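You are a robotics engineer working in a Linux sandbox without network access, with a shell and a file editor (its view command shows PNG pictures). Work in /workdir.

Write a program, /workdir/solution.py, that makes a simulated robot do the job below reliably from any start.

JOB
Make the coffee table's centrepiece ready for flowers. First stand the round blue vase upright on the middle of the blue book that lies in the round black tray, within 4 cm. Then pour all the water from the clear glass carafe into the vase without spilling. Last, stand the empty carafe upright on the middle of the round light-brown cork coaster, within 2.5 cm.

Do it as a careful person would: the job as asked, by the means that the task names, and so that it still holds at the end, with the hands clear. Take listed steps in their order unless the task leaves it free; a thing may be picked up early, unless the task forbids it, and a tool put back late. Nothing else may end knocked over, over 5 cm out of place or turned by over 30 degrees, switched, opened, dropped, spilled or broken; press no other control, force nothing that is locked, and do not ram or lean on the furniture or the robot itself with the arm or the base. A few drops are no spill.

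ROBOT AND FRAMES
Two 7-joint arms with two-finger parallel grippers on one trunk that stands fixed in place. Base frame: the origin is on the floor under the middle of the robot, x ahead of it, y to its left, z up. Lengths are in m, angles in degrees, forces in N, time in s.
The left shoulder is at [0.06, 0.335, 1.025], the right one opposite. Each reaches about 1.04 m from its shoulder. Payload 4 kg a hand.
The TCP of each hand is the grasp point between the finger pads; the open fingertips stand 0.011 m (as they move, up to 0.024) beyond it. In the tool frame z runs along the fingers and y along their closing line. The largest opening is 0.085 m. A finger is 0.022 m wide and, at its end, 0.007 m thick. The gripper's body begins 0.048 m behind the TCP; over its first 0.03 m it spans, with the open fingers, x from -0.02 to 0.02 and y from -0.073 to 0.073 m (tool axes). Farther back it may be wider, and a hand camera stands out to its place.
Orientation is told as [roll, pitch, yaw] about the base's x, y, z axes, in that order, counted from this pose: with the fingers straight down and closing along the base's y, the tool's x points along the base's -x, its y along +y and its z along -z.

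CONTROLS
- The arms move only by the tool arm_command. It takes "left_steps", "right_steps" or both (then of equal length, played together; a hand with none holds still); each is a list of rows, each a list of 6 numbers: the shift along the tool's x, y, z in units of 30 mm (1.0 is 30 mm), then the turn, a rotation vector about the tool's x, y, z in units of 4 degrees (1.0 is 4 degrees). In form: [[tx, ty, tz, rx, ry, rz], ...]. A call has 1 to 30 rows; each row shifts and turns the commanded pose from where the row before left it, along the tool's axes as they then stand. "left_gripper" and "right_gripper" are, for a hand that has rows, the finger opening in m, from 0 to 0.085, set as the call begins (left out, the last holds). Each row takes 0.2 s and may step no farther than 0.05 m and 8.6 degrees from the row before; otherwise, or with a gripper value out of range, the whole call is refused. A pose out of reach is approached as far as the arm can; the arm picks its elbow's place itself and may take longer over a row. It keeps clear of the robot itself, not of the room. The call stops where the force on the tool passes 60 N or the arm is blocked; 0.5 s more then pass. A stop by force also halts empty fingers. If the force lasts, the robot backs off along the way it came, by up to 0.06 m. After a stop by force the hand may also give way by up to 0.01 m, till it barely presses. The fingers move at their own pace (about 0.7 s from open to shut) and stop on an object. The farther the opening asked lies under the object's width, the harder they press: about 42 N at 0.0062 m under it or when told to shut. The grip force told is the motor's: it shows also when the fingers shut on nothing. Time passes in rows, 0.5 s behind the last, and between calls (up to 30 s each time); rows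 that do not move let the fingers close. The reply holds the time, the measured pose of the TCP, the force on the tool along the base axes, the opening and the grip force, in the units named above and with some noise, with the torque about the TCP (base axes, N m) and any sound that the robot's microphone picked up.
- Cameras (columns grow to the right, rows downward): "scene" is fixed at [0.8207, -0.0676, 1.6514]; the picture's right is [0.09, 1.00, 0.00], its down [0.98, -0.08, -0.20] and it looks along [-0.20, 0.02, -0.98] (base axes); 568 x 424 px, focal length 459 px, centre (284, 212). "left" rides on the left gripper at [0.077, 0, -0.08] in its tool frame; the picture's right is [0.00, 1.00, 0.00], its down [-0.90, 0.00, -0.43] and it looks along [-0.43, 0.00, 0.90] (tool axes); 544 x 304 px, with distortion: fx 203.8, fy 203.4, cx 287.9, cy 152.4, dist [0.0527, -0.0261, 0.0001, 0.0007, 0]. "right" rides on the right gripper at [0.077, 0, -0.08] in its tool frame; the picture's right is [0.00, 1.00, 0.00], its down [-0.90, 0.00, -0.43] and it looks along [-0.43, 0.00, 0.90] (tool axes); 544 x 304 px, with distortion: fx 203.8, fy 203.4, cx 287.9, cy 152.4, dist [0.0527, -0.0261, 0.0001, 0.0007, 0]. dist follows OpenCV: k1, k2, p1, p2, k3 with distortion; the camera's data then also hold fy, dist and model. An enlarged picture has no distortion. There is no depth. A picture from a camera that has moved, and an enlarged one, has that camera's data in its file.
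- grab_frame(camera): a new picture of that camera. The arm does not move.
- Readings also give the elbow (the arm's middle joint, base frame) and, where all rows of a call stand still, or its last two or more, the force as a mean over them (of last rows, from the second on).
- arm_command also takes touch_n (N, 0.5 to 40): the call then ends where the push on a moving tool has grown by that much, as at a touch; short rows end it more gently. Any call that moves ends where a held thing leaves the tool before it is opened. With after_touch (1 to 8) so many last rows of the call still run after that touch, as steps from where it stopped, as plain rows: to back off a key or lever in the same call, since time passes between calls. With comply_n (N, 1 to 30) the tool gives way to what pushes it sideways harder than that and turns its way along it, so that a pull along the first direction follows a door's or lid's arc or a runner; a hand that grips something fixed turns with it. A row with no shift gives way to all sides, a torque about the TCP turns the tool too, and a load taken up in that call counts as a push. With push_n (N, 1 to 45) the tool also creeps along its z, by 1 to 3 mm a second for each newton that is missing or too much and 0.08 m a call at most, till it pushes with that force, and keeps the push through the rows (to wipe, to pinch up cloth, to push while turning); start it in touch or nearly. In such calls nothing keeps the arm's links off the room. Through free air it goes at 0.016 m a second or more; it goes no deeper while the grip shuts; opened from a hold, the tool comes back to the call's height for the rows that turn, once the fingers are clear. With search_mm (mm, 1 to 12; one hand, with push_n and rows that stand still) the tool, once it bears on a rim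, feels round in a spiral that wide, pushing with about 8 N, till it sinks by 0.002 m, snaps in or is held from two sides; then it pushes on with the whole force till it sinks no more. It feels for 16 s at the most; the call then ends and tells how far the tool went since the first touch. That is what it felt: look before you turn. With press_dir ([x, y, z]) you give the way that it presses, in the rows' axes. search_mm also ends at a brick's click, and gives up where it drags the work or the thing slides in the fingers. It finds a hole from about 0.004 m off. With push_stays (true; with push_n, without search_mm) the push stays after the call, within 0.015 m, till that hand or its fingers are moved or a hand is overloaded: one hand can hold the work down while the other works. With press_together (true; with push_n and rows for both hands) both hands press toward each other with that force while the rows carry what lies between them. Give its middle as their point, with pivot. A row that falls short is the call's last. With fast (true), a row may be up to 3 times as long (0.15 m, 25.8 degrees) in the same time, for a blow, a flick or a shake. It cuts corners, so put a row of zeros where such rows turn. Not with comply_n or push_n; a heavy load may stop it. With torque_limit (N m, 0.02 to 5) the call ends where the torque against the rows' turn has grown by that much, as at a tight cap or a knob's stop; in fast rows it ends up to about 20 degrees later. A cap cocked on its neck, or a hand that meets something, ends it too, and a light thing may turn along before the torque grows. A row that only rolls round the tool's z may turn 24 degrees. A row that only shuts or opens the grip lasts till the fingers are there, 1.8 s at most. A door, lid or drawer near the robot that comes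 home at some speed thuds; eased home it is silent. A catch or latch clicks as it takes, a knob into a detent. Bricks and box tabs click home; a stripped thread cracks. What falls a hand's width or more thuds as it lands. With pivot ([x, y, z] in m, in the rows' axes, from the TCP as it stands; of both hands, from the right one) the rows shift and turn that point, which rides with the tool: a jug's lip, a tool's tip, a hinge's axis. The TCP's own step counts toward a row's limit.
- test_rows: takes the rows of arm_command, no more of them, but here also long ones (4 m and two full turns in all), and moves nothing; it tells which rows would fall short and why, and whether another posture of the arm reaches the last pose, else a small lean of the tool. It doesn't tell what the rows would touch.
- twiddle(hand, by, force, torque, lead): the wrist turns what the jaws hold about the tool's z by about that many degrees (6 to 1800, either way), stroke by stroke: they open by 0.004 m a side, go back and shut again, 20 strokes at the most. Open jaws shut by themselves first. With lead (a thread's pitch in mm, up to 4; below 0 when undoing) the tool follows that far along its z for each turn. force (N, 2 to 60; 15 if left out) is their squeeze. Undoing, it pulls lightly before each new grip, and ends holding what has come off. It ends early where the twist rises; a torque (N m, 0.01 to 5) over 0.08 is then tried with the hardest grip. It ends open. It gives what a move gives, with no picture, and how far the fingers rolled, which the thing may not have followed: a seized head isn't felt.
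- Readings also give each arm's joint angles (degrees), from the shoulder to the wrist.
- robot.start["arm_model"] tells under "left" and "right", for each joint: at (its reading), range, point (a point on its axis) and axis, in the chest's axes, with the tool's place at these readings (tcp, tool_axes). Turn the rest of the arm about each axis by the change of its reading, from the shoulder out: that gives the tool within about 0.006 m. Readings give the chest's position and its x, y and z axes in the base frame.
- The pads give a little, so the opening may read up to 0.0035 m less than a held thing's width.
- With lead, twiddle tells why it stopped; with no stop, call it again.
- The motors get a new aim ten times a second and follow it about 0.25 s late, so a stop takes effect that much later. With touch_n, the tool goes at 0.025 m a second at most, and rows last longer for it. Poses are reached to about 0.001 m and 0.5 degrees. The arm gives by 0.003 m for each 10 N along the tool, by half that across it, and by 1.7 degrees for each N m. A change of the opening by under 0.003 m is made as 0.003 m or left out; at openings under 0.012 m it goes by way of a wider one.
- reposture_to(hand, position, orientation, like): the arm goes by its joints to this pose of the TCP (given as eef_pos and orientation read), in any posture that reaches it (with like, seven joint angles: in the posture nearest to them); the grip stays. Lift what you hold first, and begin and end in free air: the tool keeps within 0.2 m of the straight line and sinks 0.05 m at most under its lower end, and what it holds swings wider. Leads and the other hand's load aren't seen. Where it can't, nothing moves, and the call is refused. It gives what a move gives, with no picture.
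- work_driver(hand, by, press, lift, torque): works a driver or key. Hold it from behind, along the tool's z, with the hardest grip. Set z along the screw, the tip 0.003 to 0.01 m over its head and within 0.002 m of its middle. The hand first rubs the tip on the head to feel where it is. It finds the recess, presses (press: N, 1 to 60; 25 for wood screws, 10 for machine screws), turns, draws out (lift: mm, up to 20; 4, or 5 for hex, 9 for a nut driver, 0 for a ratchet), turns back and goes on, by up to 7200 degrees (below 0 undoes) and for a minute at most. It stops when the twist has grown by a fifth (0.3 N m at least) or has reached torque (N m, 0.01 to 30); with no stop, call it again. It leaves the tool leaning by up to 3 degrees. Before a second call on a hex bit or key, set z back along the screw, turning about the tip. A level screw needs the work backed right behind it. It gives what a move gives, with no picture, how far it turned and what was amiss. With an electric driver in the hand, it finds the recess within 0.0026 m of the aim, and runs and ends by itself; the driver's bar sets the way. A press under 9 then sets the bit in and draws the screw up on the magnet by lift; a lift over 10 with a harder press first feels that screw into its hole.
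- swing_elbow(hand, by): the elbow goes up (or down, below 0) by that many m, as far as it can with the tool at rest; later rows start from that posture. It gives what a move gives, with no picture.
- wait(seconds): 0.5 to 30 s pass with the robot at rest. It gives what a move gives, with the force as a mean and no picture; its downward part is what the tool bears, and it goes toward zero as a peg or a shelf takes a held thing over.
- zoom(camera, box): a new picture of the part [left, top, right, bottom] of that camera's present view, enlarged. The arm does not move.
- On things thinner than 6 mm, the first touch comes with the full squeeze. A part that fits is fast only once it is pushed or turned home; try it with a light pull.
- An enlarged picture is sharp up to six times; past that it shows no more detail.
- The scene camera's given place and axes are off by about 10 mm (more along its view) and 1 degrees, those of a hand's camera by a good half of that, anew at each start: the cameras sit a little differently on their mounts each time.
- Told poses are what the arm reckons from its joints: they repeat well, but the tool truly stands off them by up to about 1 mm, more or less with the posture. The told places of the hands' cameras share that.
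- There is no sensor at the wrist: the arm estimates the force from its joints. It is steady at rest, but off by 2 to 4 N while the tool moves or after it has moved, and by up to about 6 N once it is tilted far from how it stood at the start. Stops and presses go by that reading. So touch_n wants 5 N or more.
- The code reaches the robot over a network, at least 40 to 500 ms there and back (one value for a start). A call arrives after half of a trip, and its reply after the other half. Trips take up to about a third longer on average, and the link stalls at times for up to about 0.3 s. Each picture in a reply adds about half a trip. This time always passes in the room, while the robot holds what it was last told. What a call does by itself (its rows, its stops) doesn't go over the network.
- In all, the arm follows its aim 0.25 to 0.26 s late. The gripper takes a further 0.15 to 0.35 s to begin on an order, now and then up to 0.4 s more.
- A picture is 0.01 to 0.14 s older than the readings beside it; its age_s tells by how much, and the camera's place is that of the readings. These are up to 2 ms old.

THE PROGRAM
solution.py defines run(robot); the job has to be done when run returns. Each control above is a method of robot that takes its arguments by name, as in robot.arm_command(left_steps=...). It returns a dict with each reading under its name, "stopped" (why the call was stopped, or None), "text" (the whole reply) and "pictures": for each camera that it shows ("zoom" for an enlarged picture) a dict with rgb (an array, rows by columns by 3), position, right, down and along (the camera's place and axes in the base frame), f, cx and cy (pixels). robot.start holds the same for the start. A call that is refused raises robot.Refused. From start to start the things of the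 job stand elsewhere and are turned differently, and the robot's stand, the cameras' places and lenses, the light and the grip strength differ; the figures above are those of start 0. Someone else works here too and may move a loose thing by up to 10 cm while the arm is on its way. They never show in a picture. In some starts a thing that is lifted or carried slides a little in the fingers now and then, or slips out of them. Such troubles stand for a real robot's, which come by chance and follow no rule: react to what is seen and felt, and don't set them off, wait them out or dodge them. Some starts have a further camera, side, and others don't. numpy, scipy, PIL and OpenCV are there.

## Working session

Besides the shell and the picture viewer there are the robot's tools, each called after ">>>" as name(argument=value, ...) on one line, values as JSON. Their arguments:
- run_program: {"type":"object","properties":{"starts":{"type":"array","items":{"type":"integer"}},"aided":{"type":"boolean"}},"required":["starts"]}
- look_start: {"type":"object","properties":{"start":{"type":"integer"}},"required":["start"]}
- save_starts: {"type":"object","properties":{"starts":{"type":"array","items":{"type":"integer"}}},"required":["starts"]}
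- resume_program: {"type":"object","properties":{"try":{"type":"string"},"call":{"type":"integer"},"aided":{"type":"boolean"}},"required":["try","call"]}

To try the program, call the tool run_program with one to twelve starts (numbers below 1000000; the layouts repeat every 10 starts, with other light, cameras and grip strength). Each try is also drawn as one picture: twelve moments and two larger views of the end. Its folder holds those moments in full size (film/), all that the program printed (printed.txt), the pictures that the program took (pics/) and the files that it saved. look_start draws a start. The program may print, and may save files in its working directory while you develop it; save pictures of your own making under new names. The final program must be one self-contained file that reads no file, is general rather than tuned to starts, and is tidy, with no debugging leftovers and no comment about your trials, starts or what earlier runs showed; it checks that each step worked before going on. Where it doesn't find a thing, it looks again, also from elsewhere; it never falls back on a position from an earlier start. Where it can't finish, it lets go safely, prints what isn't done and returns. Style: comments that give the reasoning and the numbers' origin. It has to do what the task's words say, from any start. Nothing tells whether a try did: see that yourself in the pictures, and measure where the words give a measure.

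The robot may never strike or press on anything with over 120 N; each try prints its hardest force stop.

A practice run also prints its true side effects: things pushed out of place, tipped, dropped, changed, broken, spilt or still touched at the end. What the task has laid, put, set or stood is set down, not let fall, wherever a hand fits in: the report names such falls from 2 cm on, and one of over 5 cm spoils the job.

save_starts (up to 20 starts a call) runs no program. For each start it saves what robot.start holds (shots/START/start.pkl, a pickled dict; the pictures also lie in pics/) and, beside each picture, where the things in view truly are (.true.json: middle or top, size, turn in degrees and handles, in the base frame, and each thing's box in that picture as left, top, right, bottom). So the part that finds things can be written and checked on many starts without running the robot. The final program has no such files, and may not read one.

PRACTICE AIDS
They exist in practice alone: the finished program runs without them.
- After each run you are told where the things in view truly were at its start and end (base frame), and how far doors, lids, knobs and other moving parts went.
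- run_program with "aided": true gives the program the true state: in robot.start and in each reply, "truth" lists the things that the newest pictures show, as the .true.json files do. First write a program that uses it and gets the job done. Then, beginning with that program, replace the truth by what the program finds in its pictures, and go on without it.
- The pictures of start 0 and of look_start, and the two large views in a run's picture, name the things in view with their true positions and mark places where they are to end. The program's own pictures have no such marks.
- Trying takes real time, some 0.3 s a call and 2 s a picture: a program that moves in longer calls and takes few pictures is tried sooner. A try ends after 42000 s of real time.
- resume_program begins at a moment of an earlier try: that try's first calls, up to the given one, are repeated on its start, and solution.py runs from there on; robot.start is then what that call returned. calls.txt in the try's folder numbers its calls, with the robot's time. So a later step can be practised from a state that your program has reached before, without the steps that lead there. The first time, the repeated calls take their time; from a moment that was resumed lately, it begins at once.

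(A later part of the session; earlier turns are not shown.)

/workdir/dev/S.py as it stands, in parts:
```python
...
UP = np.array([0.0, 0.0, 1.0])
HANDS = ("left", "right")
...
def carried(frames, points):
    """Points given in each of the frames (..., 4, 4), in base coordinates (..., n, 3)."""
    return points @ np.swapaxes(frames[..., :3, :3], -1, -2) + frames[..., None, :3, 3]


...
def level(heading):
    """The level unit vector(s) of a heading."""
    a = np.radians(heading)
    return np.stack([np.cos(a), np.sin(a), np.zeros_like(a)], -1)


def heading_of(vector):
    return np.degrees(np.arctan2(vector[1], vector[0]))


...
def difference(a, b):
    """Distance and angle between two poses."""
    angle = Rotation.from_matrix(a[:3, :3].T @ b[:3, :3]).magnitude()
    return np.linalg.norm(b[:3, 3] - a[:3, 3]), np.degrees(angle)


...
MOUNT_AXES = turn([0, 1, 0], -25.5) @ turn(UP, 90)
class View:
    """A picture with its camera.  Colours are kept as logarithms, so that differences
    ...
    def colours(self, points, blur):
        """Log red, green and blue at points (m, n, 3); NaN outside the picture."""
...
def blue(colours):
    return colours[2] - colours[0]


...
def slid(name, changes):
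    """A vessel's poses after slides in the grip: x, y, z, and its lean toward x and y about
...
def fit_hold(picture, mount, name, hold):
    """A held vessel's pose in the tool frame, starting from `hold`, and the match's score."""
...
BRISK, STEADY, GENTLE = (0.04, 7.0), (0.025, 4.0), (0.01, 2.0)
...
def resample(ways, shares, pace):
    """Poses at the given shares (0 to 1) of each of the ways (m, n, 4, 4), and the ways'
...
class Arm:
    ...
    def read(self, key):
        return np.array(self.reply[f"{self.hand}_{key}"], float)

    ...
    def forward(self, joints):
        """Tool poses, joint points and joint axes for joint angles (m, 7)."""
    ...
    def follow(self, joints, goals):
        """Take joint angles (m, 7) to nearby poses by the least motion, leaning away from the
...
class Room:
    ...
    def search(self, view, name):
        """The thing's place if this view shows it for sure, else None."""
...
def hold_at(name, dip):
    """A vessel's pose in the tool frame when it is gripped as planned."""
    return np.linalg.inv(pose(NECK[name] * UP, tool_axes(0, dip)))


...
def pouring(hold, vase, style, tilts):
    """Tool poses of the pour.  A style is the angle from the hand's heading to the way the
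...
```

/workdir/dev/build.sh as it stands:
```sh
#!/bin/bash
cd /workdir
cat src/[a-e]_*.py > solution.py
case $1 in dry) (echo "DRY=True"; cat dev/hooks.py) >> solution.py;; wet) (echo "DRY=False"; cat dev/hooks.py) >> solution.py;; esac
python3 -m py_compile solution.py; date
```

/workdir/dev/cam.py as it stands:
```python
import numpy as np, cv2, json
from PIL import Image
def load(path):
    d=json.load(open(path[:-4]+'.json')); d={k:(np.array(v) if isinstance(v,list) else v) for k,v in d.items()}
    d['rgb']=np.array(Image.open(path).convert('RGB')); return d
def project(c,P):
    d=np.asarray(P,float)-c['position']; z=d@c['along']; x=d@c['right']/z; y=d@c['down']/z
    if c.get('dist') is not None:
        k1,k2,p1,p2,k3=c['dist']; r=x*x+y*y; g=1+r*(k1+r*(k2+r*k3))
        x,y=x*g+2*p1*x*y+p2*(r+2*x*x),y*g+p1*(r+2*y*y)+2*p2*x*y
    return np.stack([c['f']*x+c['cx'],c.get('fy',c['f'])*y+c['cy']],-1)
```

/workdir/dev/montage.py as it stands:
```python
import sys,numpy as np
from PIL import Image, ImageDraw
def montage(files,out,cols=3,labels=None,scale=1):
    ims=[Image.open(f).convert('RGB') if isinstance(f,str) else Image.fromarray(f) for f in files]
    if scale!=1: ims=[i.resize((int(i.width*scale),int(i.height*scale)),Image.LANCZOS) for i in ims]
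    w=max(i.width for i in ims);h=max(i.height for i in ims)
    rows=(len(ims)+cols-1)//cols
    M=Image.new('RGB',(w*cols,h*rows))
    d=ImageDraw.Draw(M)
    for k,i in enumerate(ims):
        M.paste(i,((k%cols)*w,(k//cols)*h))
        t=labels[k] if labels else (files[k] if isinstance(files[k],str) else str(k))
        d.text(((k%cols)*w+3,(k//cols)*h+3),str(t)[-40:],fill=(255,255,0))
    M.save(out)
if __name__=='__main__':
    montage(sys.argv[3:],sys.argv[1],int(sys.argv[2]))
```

View /workdir/dev/m1.png

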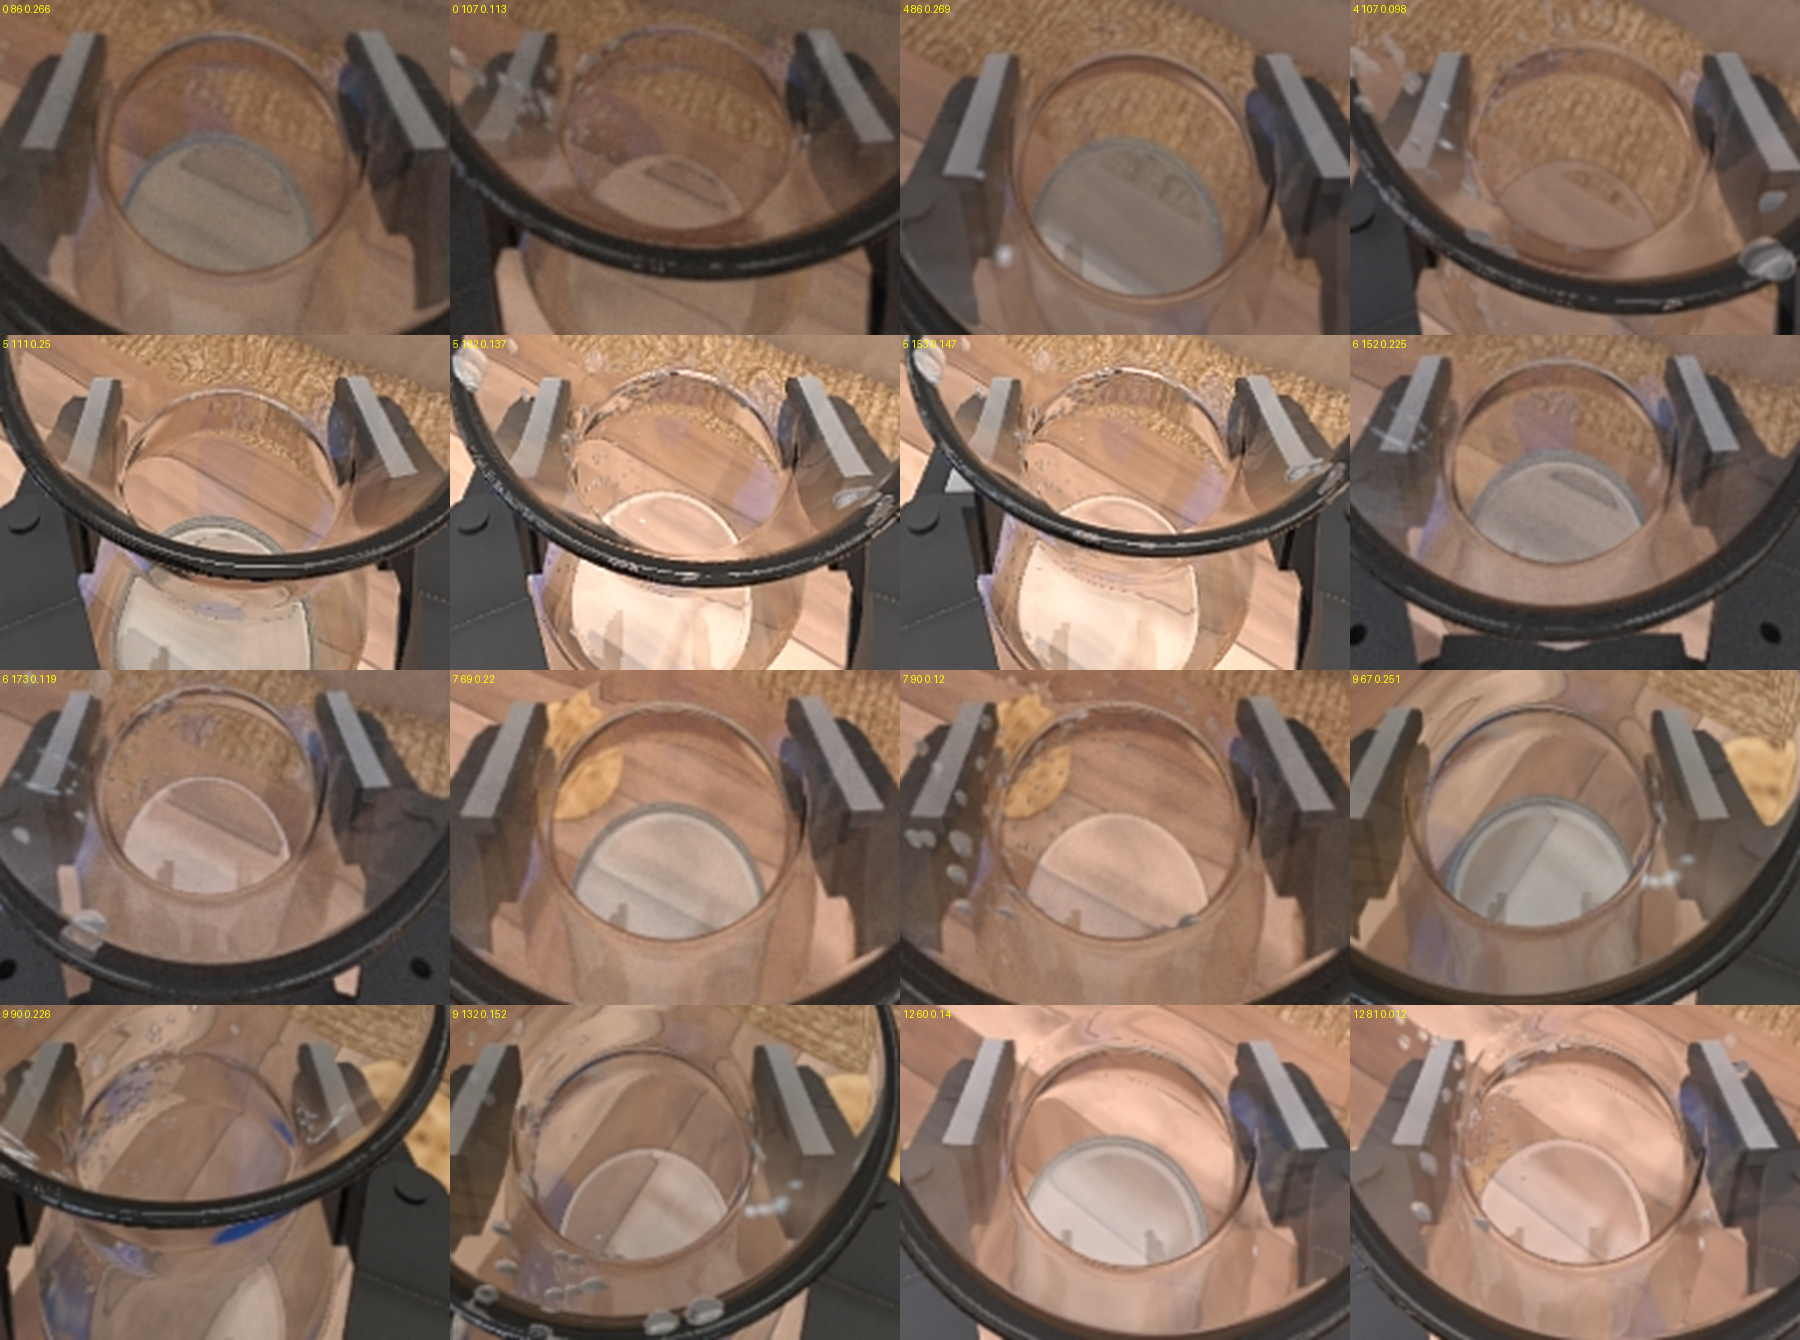

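```bash
cd /workdir && dev/build.sh >/dev/null; cp solution.py dev/S.py; cat > dev/t12.py <<'E'
import pickle,sys; sys.path.insert(0,'dev')
from S import *
np.set_printoptions(precision=1,suppress=True,linewidth=200)
class R: start=pickle.load(open('shots/3/start.pkl','rb'))
arm=Arm(R,'right'); print(arm.limits, arm.shoulder)
hold=hold_at('carafe',30)@slid('carafe',np.array([[0,0,0,-.002,-.001]]))[0]
q=np.array([[43.,64,-18,93,-51,-50,35]])
for t in range(0,129,6):
    g=pouring(hold,np.array([.642,.295,.457]),(60,77.4,162.4),[t])[0]
    q,p,m=arm.follow(q,g[None]); print(t,g[:3,3]*1000,q[0],p[0,3]*1000,p[0,5]*1000,round(m[0],4))
f=arm.forward(np.array([[28.9,85.5,-24.7,47.3,3.5,5.7,104.2]])); g=pouring(hold,np.array([.642,.295,.457]),(60,77.4,162.4),[60])[0]
print(f[0][0,:3,3]*1000,difference(f[0][0],g),f[1][0]*1000)
E
python3 dev/t12.py; python3 dev/montage.py dev/m1.png 2 $(ls runs/013_start3/pics/*.png | tail -2) runs/013_start3/film/11*
```

```text
[[-175. -126. -175.    2. -175. -117. -175.]
 [ 175.  126.  175.  145.  175.  117.  175.]] [ 0.1 -0.3  1. ]
0 [610. 152. 775.] [ 42.8  63.8 -17.4  92.7 -51.1 -50.2  35.6] [ 340.1  -78.  1212. ] [358.5  75.8 938.4] 0.0
6 [631.7 151.6 772.1] [ 39.5  62.8 -15.5  91.3 -46.2 -40.9  43.3] [ 351.3  -96.7 1218.9] [395.5  56.8 948.1] 0.0
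12 [652.8 154.9 769.7] [ 37.5  62.4 -13.   88.  -42.6 -31.4  51.4] [ 358.6 -108.  1221.1] [431.7  45.2 956.4] 0.0
18 [672.5 161.7 767.8] [ 36.7  62.7  -9.8  83.4 -39.6 -22.1  58.9] [ 362.5 -111.3 1218.8] [465.6  40.  963.2] 0.0
24 [690.3 171.6 766.3] [ 36.7  63.7  -6.5  77.9 -36.3 -13.7  65.3] [ 365.2 -109.1 1212. ] [496.   40.1 968.2] 0.0
30 [705.6 184.4 765.2] [ 36.7  65.3  -4.3  72.1 -31.7  -6.6  70.6] [ 369.3 -106.1 1201.3] [522.2  44.1 971.3] 0.0
36 [717.8 199.3 757.4] [ 35.9  68.   -4.7  66.1 -25.8  -1.9  75.7] [ 378.8 -105.7 1182.9] [543.7  50.5 965.5] 0.0
42 [726.6 215.8 749.8] [ 34.7  70.9  -6.9  60.5 -19.4   1.4  81.6] [ 389.7 -108.2 1162.9] [560.4  57.8 957.6] 0.0
48 [731.8 233.1 741.3] [ 33.2  74.1 -10.9  55.4 -12.9   3.5  88.7] [ 401.4 -113.5 1140.9] [572.9  64.5 946.6] 0.0
54 [733.2 250.3 732. ] [ 31.2  77.6 -16.7  51.   -6.1   4.6  97. ] [ 413.8 -121.9 1116.8] [581.9  69.5 932.4] 0.0
60 [730.9 266.8 722.6] [ 28.9  81.4 -24.5  47.4   1.1   5.2 106.7] [ 426.5 -134.1 1090.1] [588.3  71.8 916.1] 0.0
66 [724.3 268.9 705.2] [ 32.2  81.6 -18.7  51.3   1.   -3.5 105.7] [ 414.9 -113.3 1088.6] [562.8  79.9 889.6] 0.0
72 [718.  270.9 691.4] [ 36.4  82.  -11.6  54.2  -1.3 -11.2 105. ] [ 398.3  -87.4 1085. ] [538.6  87.6 864.6] 0.0
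78 [713.  272.5 684.9] [ 40.9  82.4  -4.4  56.5  -5.5 -17.8 105.7] [ 378.5  -61.  1080.7] [517.   94.4 845.1] 0.0
84 [710.2 273.4 686.4] [ 45.1  82.9   1.8  58.3 -10.4 -23.2 107.6] [ 358.5  -38.2 1076.7] [498.9 100.2 831.8] 0.0
90 [706.8 274.4 689.9] [ 48.9  83.7   7.   59.7 -15.6 -28.2 110.4] [ 338.8  -18.3 1070.1] [481.8 105.6 819. ] 0.0
96 [702.9 275.7 694.3] [ 52.4  85.   11.3  60.6 -20.7 -32.8 113.8] [ 320.1   -1.4 1060.6] [465.9 110.6 805.6] 0.0
102 [698.4 277.1 698.5] [ 55.4  86.6  14.8  60.9 -25.5 -37.2 117.6] [ 302.9   12.6 1048.3] [451.2 115.3 790.7] 0.0
108 [693.1 278.8 702.8] [ 58.1  88.5  17.7  60.7 -30.  -41.4 121.6] [ 287.2   23.8 1033.9] [437.7 119.6 775. ] 0.0
114 [687.4 280.6 706.5] [ 60.3  90.7  20.   59.9 -34.1 -45.4 125.9] [ 273.6   32.3 1017.4] [425.9 123.3 757.9] 0.0
120 [681.4 282.5 710. ] [ 62.   93.1  22.   58.6 -37.8 -49.4 130.2] [261.9  38.1 999.6] [415.8 126.5 740. ] 0.0
126 [675.1 284.5 713. ] [ 63.4  95.7  23.7  56.6 -41.  -53.2 134.7] [252.4  41.4 980.2] [407.6 129.1 721.2] 0.0
[709.5 254.9 660.8] (np.float64(0.06645323368572292), np.float64(4.535205663905866)) [[  59.9 -330.1  896.5]
 [  62.5 -334.8 1024.9]
 [ 249.2 -239.  1041.4]
 [ 429.8 -132.7 1060.5]
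 [ 528.9    1.7  935.5]
 [ 580.6   67.6  870.7]
 [ 650.3  169.   757.2]]
```

View /workdir/dev/m1.png

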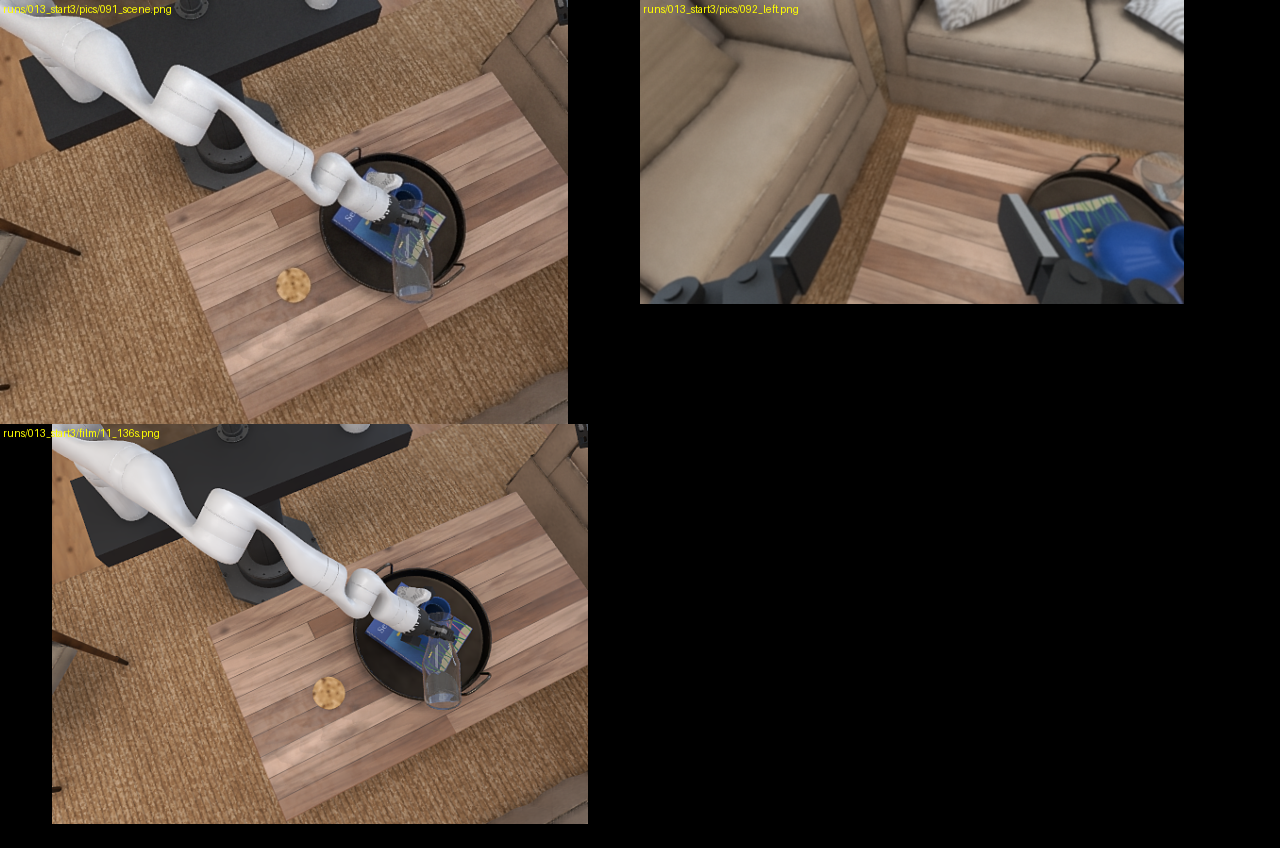

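```bash
cd /workdir && cat > dev/t13.py <<'E'
import pickle,sys,json,glob,re; sys.path.insert(0,'dev')
from S import *
np.set_printoptions(precision=2,suppress=True,linewidth=200)
def load(arm,q,hold):
    T,p,ax=arm.forward(q); com=carried(T@hold,0.1*UP[None])[:,0]
    m=2*(p[:,3]-p[:,1])+2*(p[:,5]-p[:,1])+(T[:,:3,3]-p[:,1])+.8*(com-p[:,1])
    return abs(np.cross(m,ax[:,1])[:,2])
class R: start=pickle.load(open('shots/3/start.pkl','rb'))
A={h:Arm(R,h) for h in HANDS}; hold=hold_at('carafe',30)
print('ok/sag',load(A['right'],np.array([[34,71,-7,61,-18,1,80],[33.2,74.1,-10.9,55.4,-12.9,3.5,88.7],[33,75,-10,55,-11,4,87],[28.9,81.4,-24.5,47.4,1.1,5.2,106.7],[28.9,85.5,-24.7,47.3,3.5,5.7,104.2]],float),hold))
for r in sorted(glob.glob('runs/012*')):
    L=re.findall(r'(left|right) at \[(.*?)\] miss ([\d.]+) .* q \[(.*)\]',open(r+'/printed.txt').read())
    out=[(float(load(A[h],np.array([q.split()],float),hold)[0]),p,m,q) for h,p,m,q in L]
    print(r,sorted(out)[-1])
def pour2(hold,vase,style,t):
    lean,a,b=style; w=np.interp(t,(0,128),(a,b)); return pouring(hold,vase,(lean,w,w),[t])[0]
arm=A['right']; vase=np.array([.645,.289,.457]); line=heading_of(vase-arm.shoulder)
for lean in (45,60,75,-60):
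  res=[]
  S_=[(lean,line+h+lean,line+h+lean+np.sign(lean)*s) for h in range(-60,61,15) for s in (25,55,85,115)]
  q=np.tile([[43.,64,-18,93,-51,-50,35]],(len(S_),1)); LL=[];Q=[];M=0
  T0=arm.forward(q)[0]; G=np.array([pour2(hold,vase,s,0) for s in S_])
  for g in np.swapaxes(resample(np.stack([T0,G],1),np.linspace(0,1,15),BRISK)[0],0,1): q,p,m=arm.follow(q,g)
  for t in range(0,129,8):
    q,p,m=arm.follow(q,np.array([pour2(hold,vase,s,t) for s in S_])); LL.append(load(arm,q,hold)); Q.append(q); M=np.maximum(M,m)
  LL=np.array(LL);Q=np.array(Q)
  for i in np.argsort(LL.max(0)+100*(M>.003))[:5]: print(np.array(S_[i]),LL[::2,i],'q4min',Q[:,i,3].min().round(),'qmax',abs(Q[:,i]).max(0).round(),round(M[i],3))
E
python3 dev/t13.py
```

```text
ok/sag [3.61 3.69 3.69 3.77 3.71]
runs/012_start0 (3.7015477877451364, '785. 182. 719.', '4.5', ' 11.  97. -75.  34.  48.  31. 115.')
runs/012_start12 (3.415963225979184, '690. 195. 685.', '1.5', ' 23.  80. -19.  72.  31. -24.  98.')
runs/012_start3 (3.437827661463812, ' 865. -213.  769.', '1.7', ' 18.  70.  -6.  69. -74. -40.  51.')
runs/012_start4 (3.5559337899881727, ' 919. -135.  769.', '0.9', ' -6.  77. -29.  60.  50. -10. -12.')
runs/012_start5 (3.131930720637513, '664. 105. 724.', '0.2', ' 21.  66. -12.  90.  30. -26.  72.')
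runs/012_start6 (3.3504669441710884, '711. 130. 688.', '2.0', ' 26.  76.  -5.  80.  26. -34.  89.')
runs/012_start7 (3.2824930709175955, '717.  77. 688.', '1.9', ' 20.  74.  -7.  83.  34. -34.  85.')
runs/012_start9 (3.418093089543612, '738. 407. 726.', '0.6', '   9.   82.  -16.   44. -110.  -81.  -15.')
[ 45.    76.97 161.97] [2.96 3.1  3.24 3.35 3.45 3.48 3.41 3.24 3.02] q4min 45.0 qmax [ 84. 116.  93. 100.  38.  48.  55.] 0.0
[ 45.    91.97 146.97] [2.98 3.17 3.34 3.44 3.51 3.54 3.51 3.43 3.32] q4min 37.0 qmax [ 78. 105.  67.  95.  29.  36.  38.] 0.0
[ 45.    76.97 191.97] [2.96 3.12 3.34 3.52 3.64 3.66 3.59 3.43 3.33] q4min 49.0 qmax [ 70. 102.  62. 100.  23.  49.  87.] 0.0
[ 45.    91.97 176.97] [2.98 3.2  3.41 3.57 3.66 3.65 3.5  3.2  2.98] q4min 49.0 qmax [ 81. 124. 106.  95.  31.  34.  46.] 0.0
[ 45.   106.97 161.97] [3.01 3.24 3.44 3.59 3.68 3.67 3.58 3.38 3.17] q4min 49.0 qmax [ 80. 103.  64.  79.  89.  22.  34.] 0.0
[ 60.    91.97 146.97] [3.06 3.19 3.25 3.19 3.17 3.16 3.12 3.06 3.01] q4min 48.0 qmax [ 82. 126. 114.  95.  60.  43.  65.] 0.0
[ 60.   106.97 131.97] [3.12 3.28 3.34 3.3  3.23 3.22 3.23 3.29 3.37] q4min 19.0 qmax [ 78. 115.  97.  87.  28.  55.  42.] 0.0
[ 60.    91.97 176.97] [3.06 3.21 3.35 3.44 3.47 3.44 3.37 3.28 3.23] q4min 61.0 qmax [ 72. 108.  64.  95.  33.  48.  88.] 0.0
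[ 60.   121.97 146.97] [3.17 3.36 3.5  3.53 3.44 3.3  3.16 3.06 3.02] q4min 48.0 qmax [ 83. 120.  98.  69.  32.  21.  34.] 0.0
[ 60.    76.97 161.97] [3.04 3.14 3.26 3.41 3.52 3.55 3.53 3.47 3.41] q4min 54.0 qmax [ 66.  96.  29.  94.  92.  53. 147.] 0.0
[ 75.   106.97 161.97] [3.2  3.32 3.39 3.42 3.4  3.37 3.33 3.29 3.27] q4min 53.0 qmax [ 70. 109.  52.  88.  50.  55. 104.] 0.0
[ 75.   106.97 131.97] [3.2  3.29 3.32 3.32 3.38 3.41 3.42 3.41 3.4 ] q4min 28.0 qmax [ 68. 109.  33.  88.  95.  61. 163.] 0.0
[ 75.   121.97 146.97] [3.28 3.41 3.46 3.43 3.32 3.13 3.08 3.09 3.11] q4min 48.0 qmax [ 79. 114.  68.  78.  94.  40. 128.] 0.0
[ 75.    91.97 146.97] [3.14 3.23 3.32 3.41 3.47 3.49 3.46 3.43 3.39] q4min 47.0 qmax [ 66. 104.  28.  90.  77.  60. 135.] 0.0
[ 75.    76.97 161.97] [3.15 3.23 3.33 3.43 3.5  3.52 3.5  3.48 3.45] q4min 53.0 qmax [ 59. 102.  26.  83.  76.  65. 122.] 0.0
[-60.    31.97 -53.03] [2.54 2.71 2.89 3.08 3.25 3.34 3.31 3.23 3.12] q4min 36.0 qmax [ 20. 123. 103.  82.  60.  39.  37.] 0.0
[-60.     1.97 -53.03] [2.97 3.06 3.16 3.27 3.34 3.36 3.32 3.25 3.17] q4min 44.0 qmax [ 33. 114.  76.  95.  50.  35.  30.] 0.0
[-60.    16.97 -98.03] [2.75 2.96 3.18 3.35 3.43 3.38 3.29 3.26 3.33] q4min 52.0 qmax [ 34. 126. 103.  93.  43.  52.  61.] 0.0
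[-60.   -28.03 -53.03] [3.45 3.46 3.46 3.44 3.39 3.33 3.28 3.24 3.22] q4min 44.0 qmax [ 57. 111.  66.  71.  66.  45.  51.] 0.0
[-60.    16.97 -38.03] [2.75 2.85 2.98 3.14 3.3  3.42 3.47 3.49 3.47] q4min 12.0 qmax [ 25. 114.  75.  93.  32.  58.  27.] 0.0
```

```bash
cd /workdir && cat > dev/runlib.py <<'E'
import glob,re,numpy as np
from cam import load
def pics(run):
    calls=[l.split() for l in open(f'runs/{run}/calls.txt')]
    g=[int(c[0]) for c in calls if len(c)>3 and c[3] in('grab_frame','zoom')]
    f=[x for x in sorted(glob.glob(f'runs/{run}/pics/*.png'),key=lambda x:int(x.split('/')[-1].split('_')[0])) if '/000_' not in x]
    return dict(zip(g,f))
def mounts(run):
    m=re.search(r'mounts (.*)',open(f'runs/{run}/printed.txt').read()).group(1)
    return dict(zip(('left','right'),np.array(eval(m,{'array':np.array}))/1000+[.077,0,-.08]))
E
cat > dev/t14.py <<'E'
import sys,pickle; sys.path.insert(0,'dev')
from S import *
from runlib import *
from montage import montage
np.set_printoptions(precision=0,suppress=True,linewidth=200)
D=[]
for run in ['009_start0']+[f'011_start{s}' for s in (2,3,4,9)]+[f'012_start{s}' for s in (0,4,5,6,7,9,12)]:
    P=pics(run); M=mounts(run); full=True; k=0
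    for l in open(f'runs/{run}/printed.txt'):
        if ' aim ' in l: full=False
        m=re.match(r'\[ *(\d+) +[\d.]+\] water ([-\d.]+)',l)
        if m and k<6-3*(run[-1]=='7'):
            k+=1; f=P[int(m[1])]; p=load(f); hand=f[:-4].split('_')[-1]
            h,q=fit_hold(p,M[hand],'carafe',hold_at('carafe',30)); D.append((run[-3:]+' '+m[1],full,p,M[hand],h))
D.sort(key=lambda d:not d[1]); pickle.dump(D,open('dev/water.pkl','wb'))
for l,full,p,m,h in D:
    v,inward=View(p),np.linalg.inv(h); v.position,v.axes=carried(inward,m)[0],inward[:3,:3]@MOUNT_AXES
    c=np.nanmedian(v.colours(np.arange(.026,.068,.003)[:,None,None]*level(np.linspace(-50,50,21))+.02*UP,1),-1)
    print(l.ljust(8),int(full),(100*(blue(c)-blue(c)[-3:].mean())).round().astype(int),(100*((c[1]-c[0])-(c[1]-c[0])[-3:].mean())).round().astype(int))
E
python3 dev/t14.py
```

```text
rt0 51   1 [22 21 21 23 29 33 27 14  8 10  3  4  2  1 -3] [12 12 11 12 15 18 14  4  0  2  0  0  1  0 -1]
rt0 59   1 [24 24 24 21 24 26 30 29 16  7  3 -2  0  1  0] [15 15 15 13 16 16 20 17  9  0  0 -1 -1 -1  2]
rt2 54   1 [22 21 21 22 21 20 21 21 20 14 -1 -1  0  0  0] [12 12 12 12 11 11 11 12 12  8  0 -1  0  0  0]
rt2 62   1 [21 21 21 21 20 20 20 21 20 13  1  0  0  0  0] [12 11 11 11 11 11 11 12 12  8  2  0  0  0  0]
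rt3 69   1 [25 24 23 22 23 26 31 30 17  4  2  1  1  0 -1] [13 13 12 12 12 15 17 17  9  2  1  0  0  0  0]
rt3 77   1 [28 25 24 24 24 23 25 30 31 21  7  3  1 -1  0] [14 13 12 12 12 12 13 16 17 11  3 -1  0  0  0]
rt4 54   1 [28 27 27 27 28 32 31 16  2  1  2  2 -1  1  0] [11 13 12 13 13 14 14  8  1  0  0  0  0  0  0]
rt4 62   1 [29 27 27 27 28 32 30 14  1  0  2  2 -1  0  1] [12 13 12 12 13 14 14  7  0 -1  0  0  0  0  0]
rt9 55   1 [30 30 30 28 27 31 32 27 15  6  0  0 -1  0  1] [17 17 18 16 16 19 19 15 10  4  0  0  0  0  0]
rt9 63   1 [26 24 25 27 27 32 31 30 17  7  0 -1  0 -1  1] [15 13 14 15 16 18 17 17  9  5  1  0  0  0  0]
rt0 86   1 [21 21 21 21 24 29 32 20 11  5  5  1  1  0  0] [12 11 11 11 13 16 18 10  3  0  0  0  1  1 -2]
rt4 86   1 [28 27 25 26 26 26 30 31 18  2  0  0 -1  0  1] [12 13 12 12 12 13 14 15 10  3  0  0  0  0  0]
rt5 69   1 [14 14 15 19 22 19 12  5  2 -1  1 -2  1  1 -2] [12 12 13 15 17 13 11  6  5  2  5 -1  1  0 -1]
rt5 111  1 [24 27 29 23  9 11  3  9  5  1  3  3  0  0  0] [16 18 19 15  6  6  4  6  5  1  1  0  0  0  0]
rt6 152  1 [22 23 24 24 24 24 26 29 23 13  2  1 -2  2  0] [13 14 14 14 14 14 16 17 12  5  0  0 -1 -1  1]
rt7 69   1 [23 22 23 26 29 25 17 11  6  5  2  2  0  0  0] [12 12 12 14 15 13  9  3  3  2  0  1  0  0  0]
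rt9 67   1 [31 32 31 28 30 30 31 26 10  3  0  0 -1 -1  1] [19 19 19 17 18 18 19 15  7  2  0  0 -1  0  1]
t12 60   1 [15 14 13 16 19 19 18  9  0  0  0  0  0  0  0] [ 8  7  8  9 11 11 10  5  0  0  0  0  0  0  0]
rt0 107  0 [13 13 10  9  6  5  4  2 -1 -1  2  2  0 -1  1] [ 4  5  2 -1 -2 -2 -2 -2 -3 -3 -2  0  1  0 -1]
rt4 107  0 [ 1  0 -2 -3 -2 -2 -2 -1 -2 -1 -1 -1 -1 -1  2] [ 1 -1 -1 -1 -1  0  0  0  0  1  1  0 -1  0  1]
rt5 132  0 [ 9  9  8  8 10 12 16 11  5  3  0  1  1  1 -2] [ 6  6  5  5  6  8 11  6  4  1  1  0  0  0  0]
rt5 153  0 [10 12 15  9  3  0 -2 -3 -3  0  1  4  3  0 -3] [ 7  8 10  5  3  3  2  1  0  2  0  1  1  0 -1]
rt5 187  0 [15 14 14 15 16 17 18  4  3  1  2  3  0  0  0] [14 12 12 13 14 15 14  3  3  1  0 -1 -1  0  1]
rt5 208  0 [ 8  5  5  5  5  9 10  0 -2 -2 -2  1  2  1 -3] [ 6  4  4  4  4  7  8  2  0  0  0  1  1  1 -2]
rt6 173  0 [ 8  6  7  7 10 13  7  0 -1 -1 -1 -3  0 -1  1] [ 2  1  1  1  2  3  2 -1 -2 -1 -1 -1  0 -1  1]
rt6 194  0 [ 7  7  5  5  6  7  7  0 -1 -1 -2  0  1 -1  0] [ 5  4  3  3  4  5  4  0  0 -2 -3 -2 -2  0  2]
rt7 90   0 [16 15 15 15 16 17 11  7  7  7  5  2 -1  1  0] [ 5  5  5  5  6  6  3  1  2  2  0 -1  0  0  0]
rt7 111  0 [15 15 15 15 15 17 13  7  6  5  6  4  1  0 -1] [ 6  6  6  6  6  7  5  2  1  1  2  1  0 -1  1]
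rt9 90   0 [27 32 34 33 32 29 16  0  1  1  0  0  0  0  0] [10 21 21 20 20 21  4  0  1  1  1  1  0  0  0]
rt9 132  0 [17 15 14 13 14 10  4  1 -1 -2 -2 -1  0  0  0] [ 9  8  8  7  7  5  2  1  0  0 -1  0  0  0  0]
rt9 155  0 [10  9  7  7 12 10  2  0 -1 -2 -1 -1  0  1  0] [ 6  5  4  4  6  5  1 -1 -1  0  0  0  1  0 -1]
rt9 176  0 [ 8  7  7 12  9  2 -1 -2 -2 -2 -2 -2 -1  0  1] [ 4  5  5  7  5  1  0  0  0  0  0 -1  0 -1  1]
t12 81   0 [ 3  3  1  1  2  5  7  0 -1  0  1  1  0  0  0] [ 0  1 -1 -1  0  1  3  0 -1  0  0  0  0  0  0]
```

```bash
cd /workdir && g(){ grep -v '^ *$' runs/012_start$1/printed.txt | cut -c1-150; }; g 9 | head -12; g 12 | grep -E 'look|release|TRUTH' ; g 4 | sed -n '/water 0.098/,$p' | grep -v 'close.*True'; python3 dev/montage.py dev/m1.png 4 $(for s in 0 4 6 12; do ls runs/012_start$s/pics/*zoom.png; done)
```

```text
[  0   0.0] mounts [array([ 1.5,  4.9, -1.1]), array([9.4, 0.9, 4.3])]
[  3  20.1] look book err [ 3.5 -5.7  0. ] coaster err [ 3.6 -0.3  0. ] vase err [ 1.5 -2.  -0. ] carafe err [ 1. -1. -0.]  
[  3  20.1] GRASP vase left 45
[  5  26.5] TRUTH MOVED vase [0.518, 0.035, 0.525] [0.546, -0.003, 0.525] 1
[  5  26.5] left at [502. 108. 677.] miss 2.3 0.4 q [-32.  80. -48. 111.  68.   2.  28.]
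[  6  26.5] look carafe err [ 1. -1. -0.]  
[  7  26.5] close vase False err [ 1.   1.8 -0. ] 0.47
Something has been moved; looking for the vase again.
[ 10  31.0] look book err [ 3.5 -5.7  0. ] coaster err [3.6 1.  0. ] vase err [ 2. -2. -0.] carafe err [ 1. -1. -0.]  
[ 12  34.5] left at [516.  64. 675.] miss 0.8 0.3 q [ -5.  67. -20. 117.  44. -32.  22.]
[ 13  34.5] look carafe err [ 1. -1. -0.]  
[ 14  34.5] close vase True err [ 1.5  1.7 -0. ] 0.62
[  3  18.5] look book err [3. 3. 0.] coaster err [1.9 0.6 0. ] vase err [ 2.  -2.5 -0. ] carafe err [ 2.  -1.5 -0. ]  
[  6  23.7] look carafe err [ 2.  -1.5 -0. ]  
[ 24  42.9] look book err [5.2 6.2 0. ]  
[ 25  42.9] look carafe err [ 1.   0.5 -0. ]  
[ 28  50.0] look book err [5.2 6.2 0. ]  
[ 34  57.6] release foot [616.5 206.1 456.9] [0.457, 0.649] F [ 1.4  0.  -4.7]
[ 39  69.0] look book err [5.3 6.  0. ] coaster err [1.9 3.7 0. ] vase err [ 5.  6. -0.] carafe err [ 1.   0.5 -0. ]  
[ 42  74.1] look vase err [ 5.  6. -0.]  
[ 61  94.4] look book err [4.7 5.7 0. ] vase err [ 5.  9. -0.]  
[ 64 100.8] look book err [5.8 6.2 0. ] vase err [ 4.  6. -0.]  
[ 82 148.0] look coaster err [1.9 3.1 0. ]  
[ 83 148.0] look vase err [ 4.5  6.  -0. ]  
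[ 87 153.6] look coaster err [ 3.6 -3.6  0. ]  
[ 93 161.3] release foot [ 611.6 -143.   436.6] [0.435, 0.689] F [ 1.  -1.4  0. ]
[ 94 164.3] TRUTH MOVED carafe [0.613, -0.147, 0.562] [0.617, -0.146, 0.561] 0
[ 98 174.3] look book err [4.7 5.7 0. ] coaster err [ 3.6 -3.6  0. ] vase err [ 5.  6. -0.] carafe err [ 2.  2. -0.]  
[107 180.9] water 0.098
[108 180.9] look coaster err [0.2 3.5 0. ]  
[109 180.9] look vase err [-3.5  1.5 -0. ]  
[111 186.1] right at [ 546. -128.  775.] miss 2.0 0.3 q [-28.  68. -31.  99. 126. -41. -34.]
[112 186.1] look coaster err [-1.5  1.   0. ]  
[113 186.1] hold rim [25.7 -1.1 -5.9] lean [5.  0.7] q 0.27 tilt 3 centre err [3.9 4.3 0. ] true tilt 6 w 54.7 31.8 F [-0.1  0.7 -6.4]
[115 188.6] hold rim [25.8 -1.   0.1] lean [-6.   3.6] q 0.28 tilt 11 centre err [12.6 26.7  9.2] true tilt 3 w 54.7 30.7 F [ 0.1  1.5 -4.4]
[117 192.5] arm_command ['stopped in row 4 (right hand): the force on the tool changed by as much as was asked; the commanded pose now l']
[118 192.5] hold rim [25.9 -0.4 -2. ] lean [-5.  4.] q 0.16 tilt 1 centre err [13.  25.1  1.5] true tilt 13 w 54.7 31.4 F [-1.6  0.3 -1.5]
[120 196.2] arm_command ['stopped in row 4 (right hand): the force on the tool changed by as much as was asked; the commanded pose now l']
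[121 196.2] hold rim [25.9 -0.8 -3.5] lean [-4.5  4.5] q 0.20 tilt 1 centre err [14.7 24.   0.3] true tilt 12 w 54.7 31.0 F [-0.4  0.8 -0.7]
[121 196.2] release foot [ 550.5 -119.8  442.3] [0.431, 0.703] F [-0.4  0.8 -0.7]
[122 198.3] TRUTH MOVED carafe [0.535, -0.143, 0.567] [0.531, -0.156, 0.564] 6
[123 201.3] TRUTH MOVED carafe [0.531, -0.156, 0.564] [0.524, -0.186, 0.559] 8
[124 202.9] TRUTH MOVED carafe [0.524, -0.186, 0.559] [0.519, -0.183, 0.559] 7
[126 208.2] look book err [-0.7 -1.3  0. ] coaster err [-0.2 -2.5 -1. ] vase err [-3.5  1.  -0. ] carafe err [ -6. -16.  -4.]  
[126 208.2] GRASP carafe right 30
[128 212.9] right at [ 469. -281.  731.] miss 2.5 0.3 q [-80. 102. -68. 121.  75.  24.  42.]
[129 212.9] look vase err [-3.5  1.  -0. ]  
[140 225.6] hold rim [1.3 0.6 3. ] lean [-6.   0.7] q 0.50 tilt 6 centre err [ 0.3 -1.1  0.5] true tilt 7 w 60.4 39.2 F [-0.5  1.3  2.4]
[142 227.9] hold rim [ 2.2  0.1 -2.5] lean [-6.2  0.2] q 0.48 tilt 6 centre err [1.  0.  0.5] true tilt 7 w 57.4 37.6 F [-0.4  0.8 -4.7]
[144 229.9] hold rim [ 2.2  0.1 -2.5] lean [-6.2  0.5] q 0.51 tilt 7 centre err [ 0.9 -0.4  0.7] true tilt 7 w 57.4 37.8 F [-1.8  1.6 -4.4]
[146 232.3] hold rim [ 2.2  0.1 -2.5] lean [-6.2  0.5] q 0.49 tilt 7 centre err [ 0.9 -0.2  1. ] true tilt 7 w 57.4 37.8 F [-1.   0.2 -5. ]
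[147 232.3] look coaster err [2.8 0.  0. ]  
[148 232.3] look vase err [-4.  2. -0.]  
[150 237.8] right at [ 548. -127.  771.] miss 0.9 0.3 q [-47.  92. -75. 113.  93.  23.   5.]
[151 237.8] look coaster err [ 2.2 -1.3  0. ]  
[152 237.8] hold rim [ 2.2  0.1 -2.5] lean [-6.   0.5] q 0.38 tilt 0 centre err [ 1.1 -0.6  0.1] true tilt 1 w 57.4 37.1 F [-2.3  1.3 -5.3]
[154 240.4] hold rim [ 2.2  0.1 -2.5] lean [-6.2  0.7] q 0.37 tilt 0 centre err [ 1.4 -1.2  1. ] true tilt 1 w 57.4 37.8 F [-0.9  1.1 -4.2]
[156 244.2] arm_command ['stopped in row 6 (right hand): the force on the tool changed by as much as was asked; the commanded pose now l']
[157 244.2] hold rim [ 2.2  0.3 -2.5] lean [-6.2  1. ] q 0.38 tilt 0 centre err [ 2.2 -0.8  0.6] true tilt 1 w 57.4 37.6 F [-0.9  1.  -4.7]
[157 244.2] release foot [ 553.2 -119.5  437.6] [0.436, 0.688] F [-0.9  1.  -4.7]
[162 253.8] look book err [-1.2  0.   0. ] coaster err [ 2.2 -1.3  0. ] vase err [-4.  2. -0.] carafe err [ 0.5 -3.5 -0. ]  
Done: the vase is on the book, filled, and the carafe on the coaster.
real 1408 cpu 19
```

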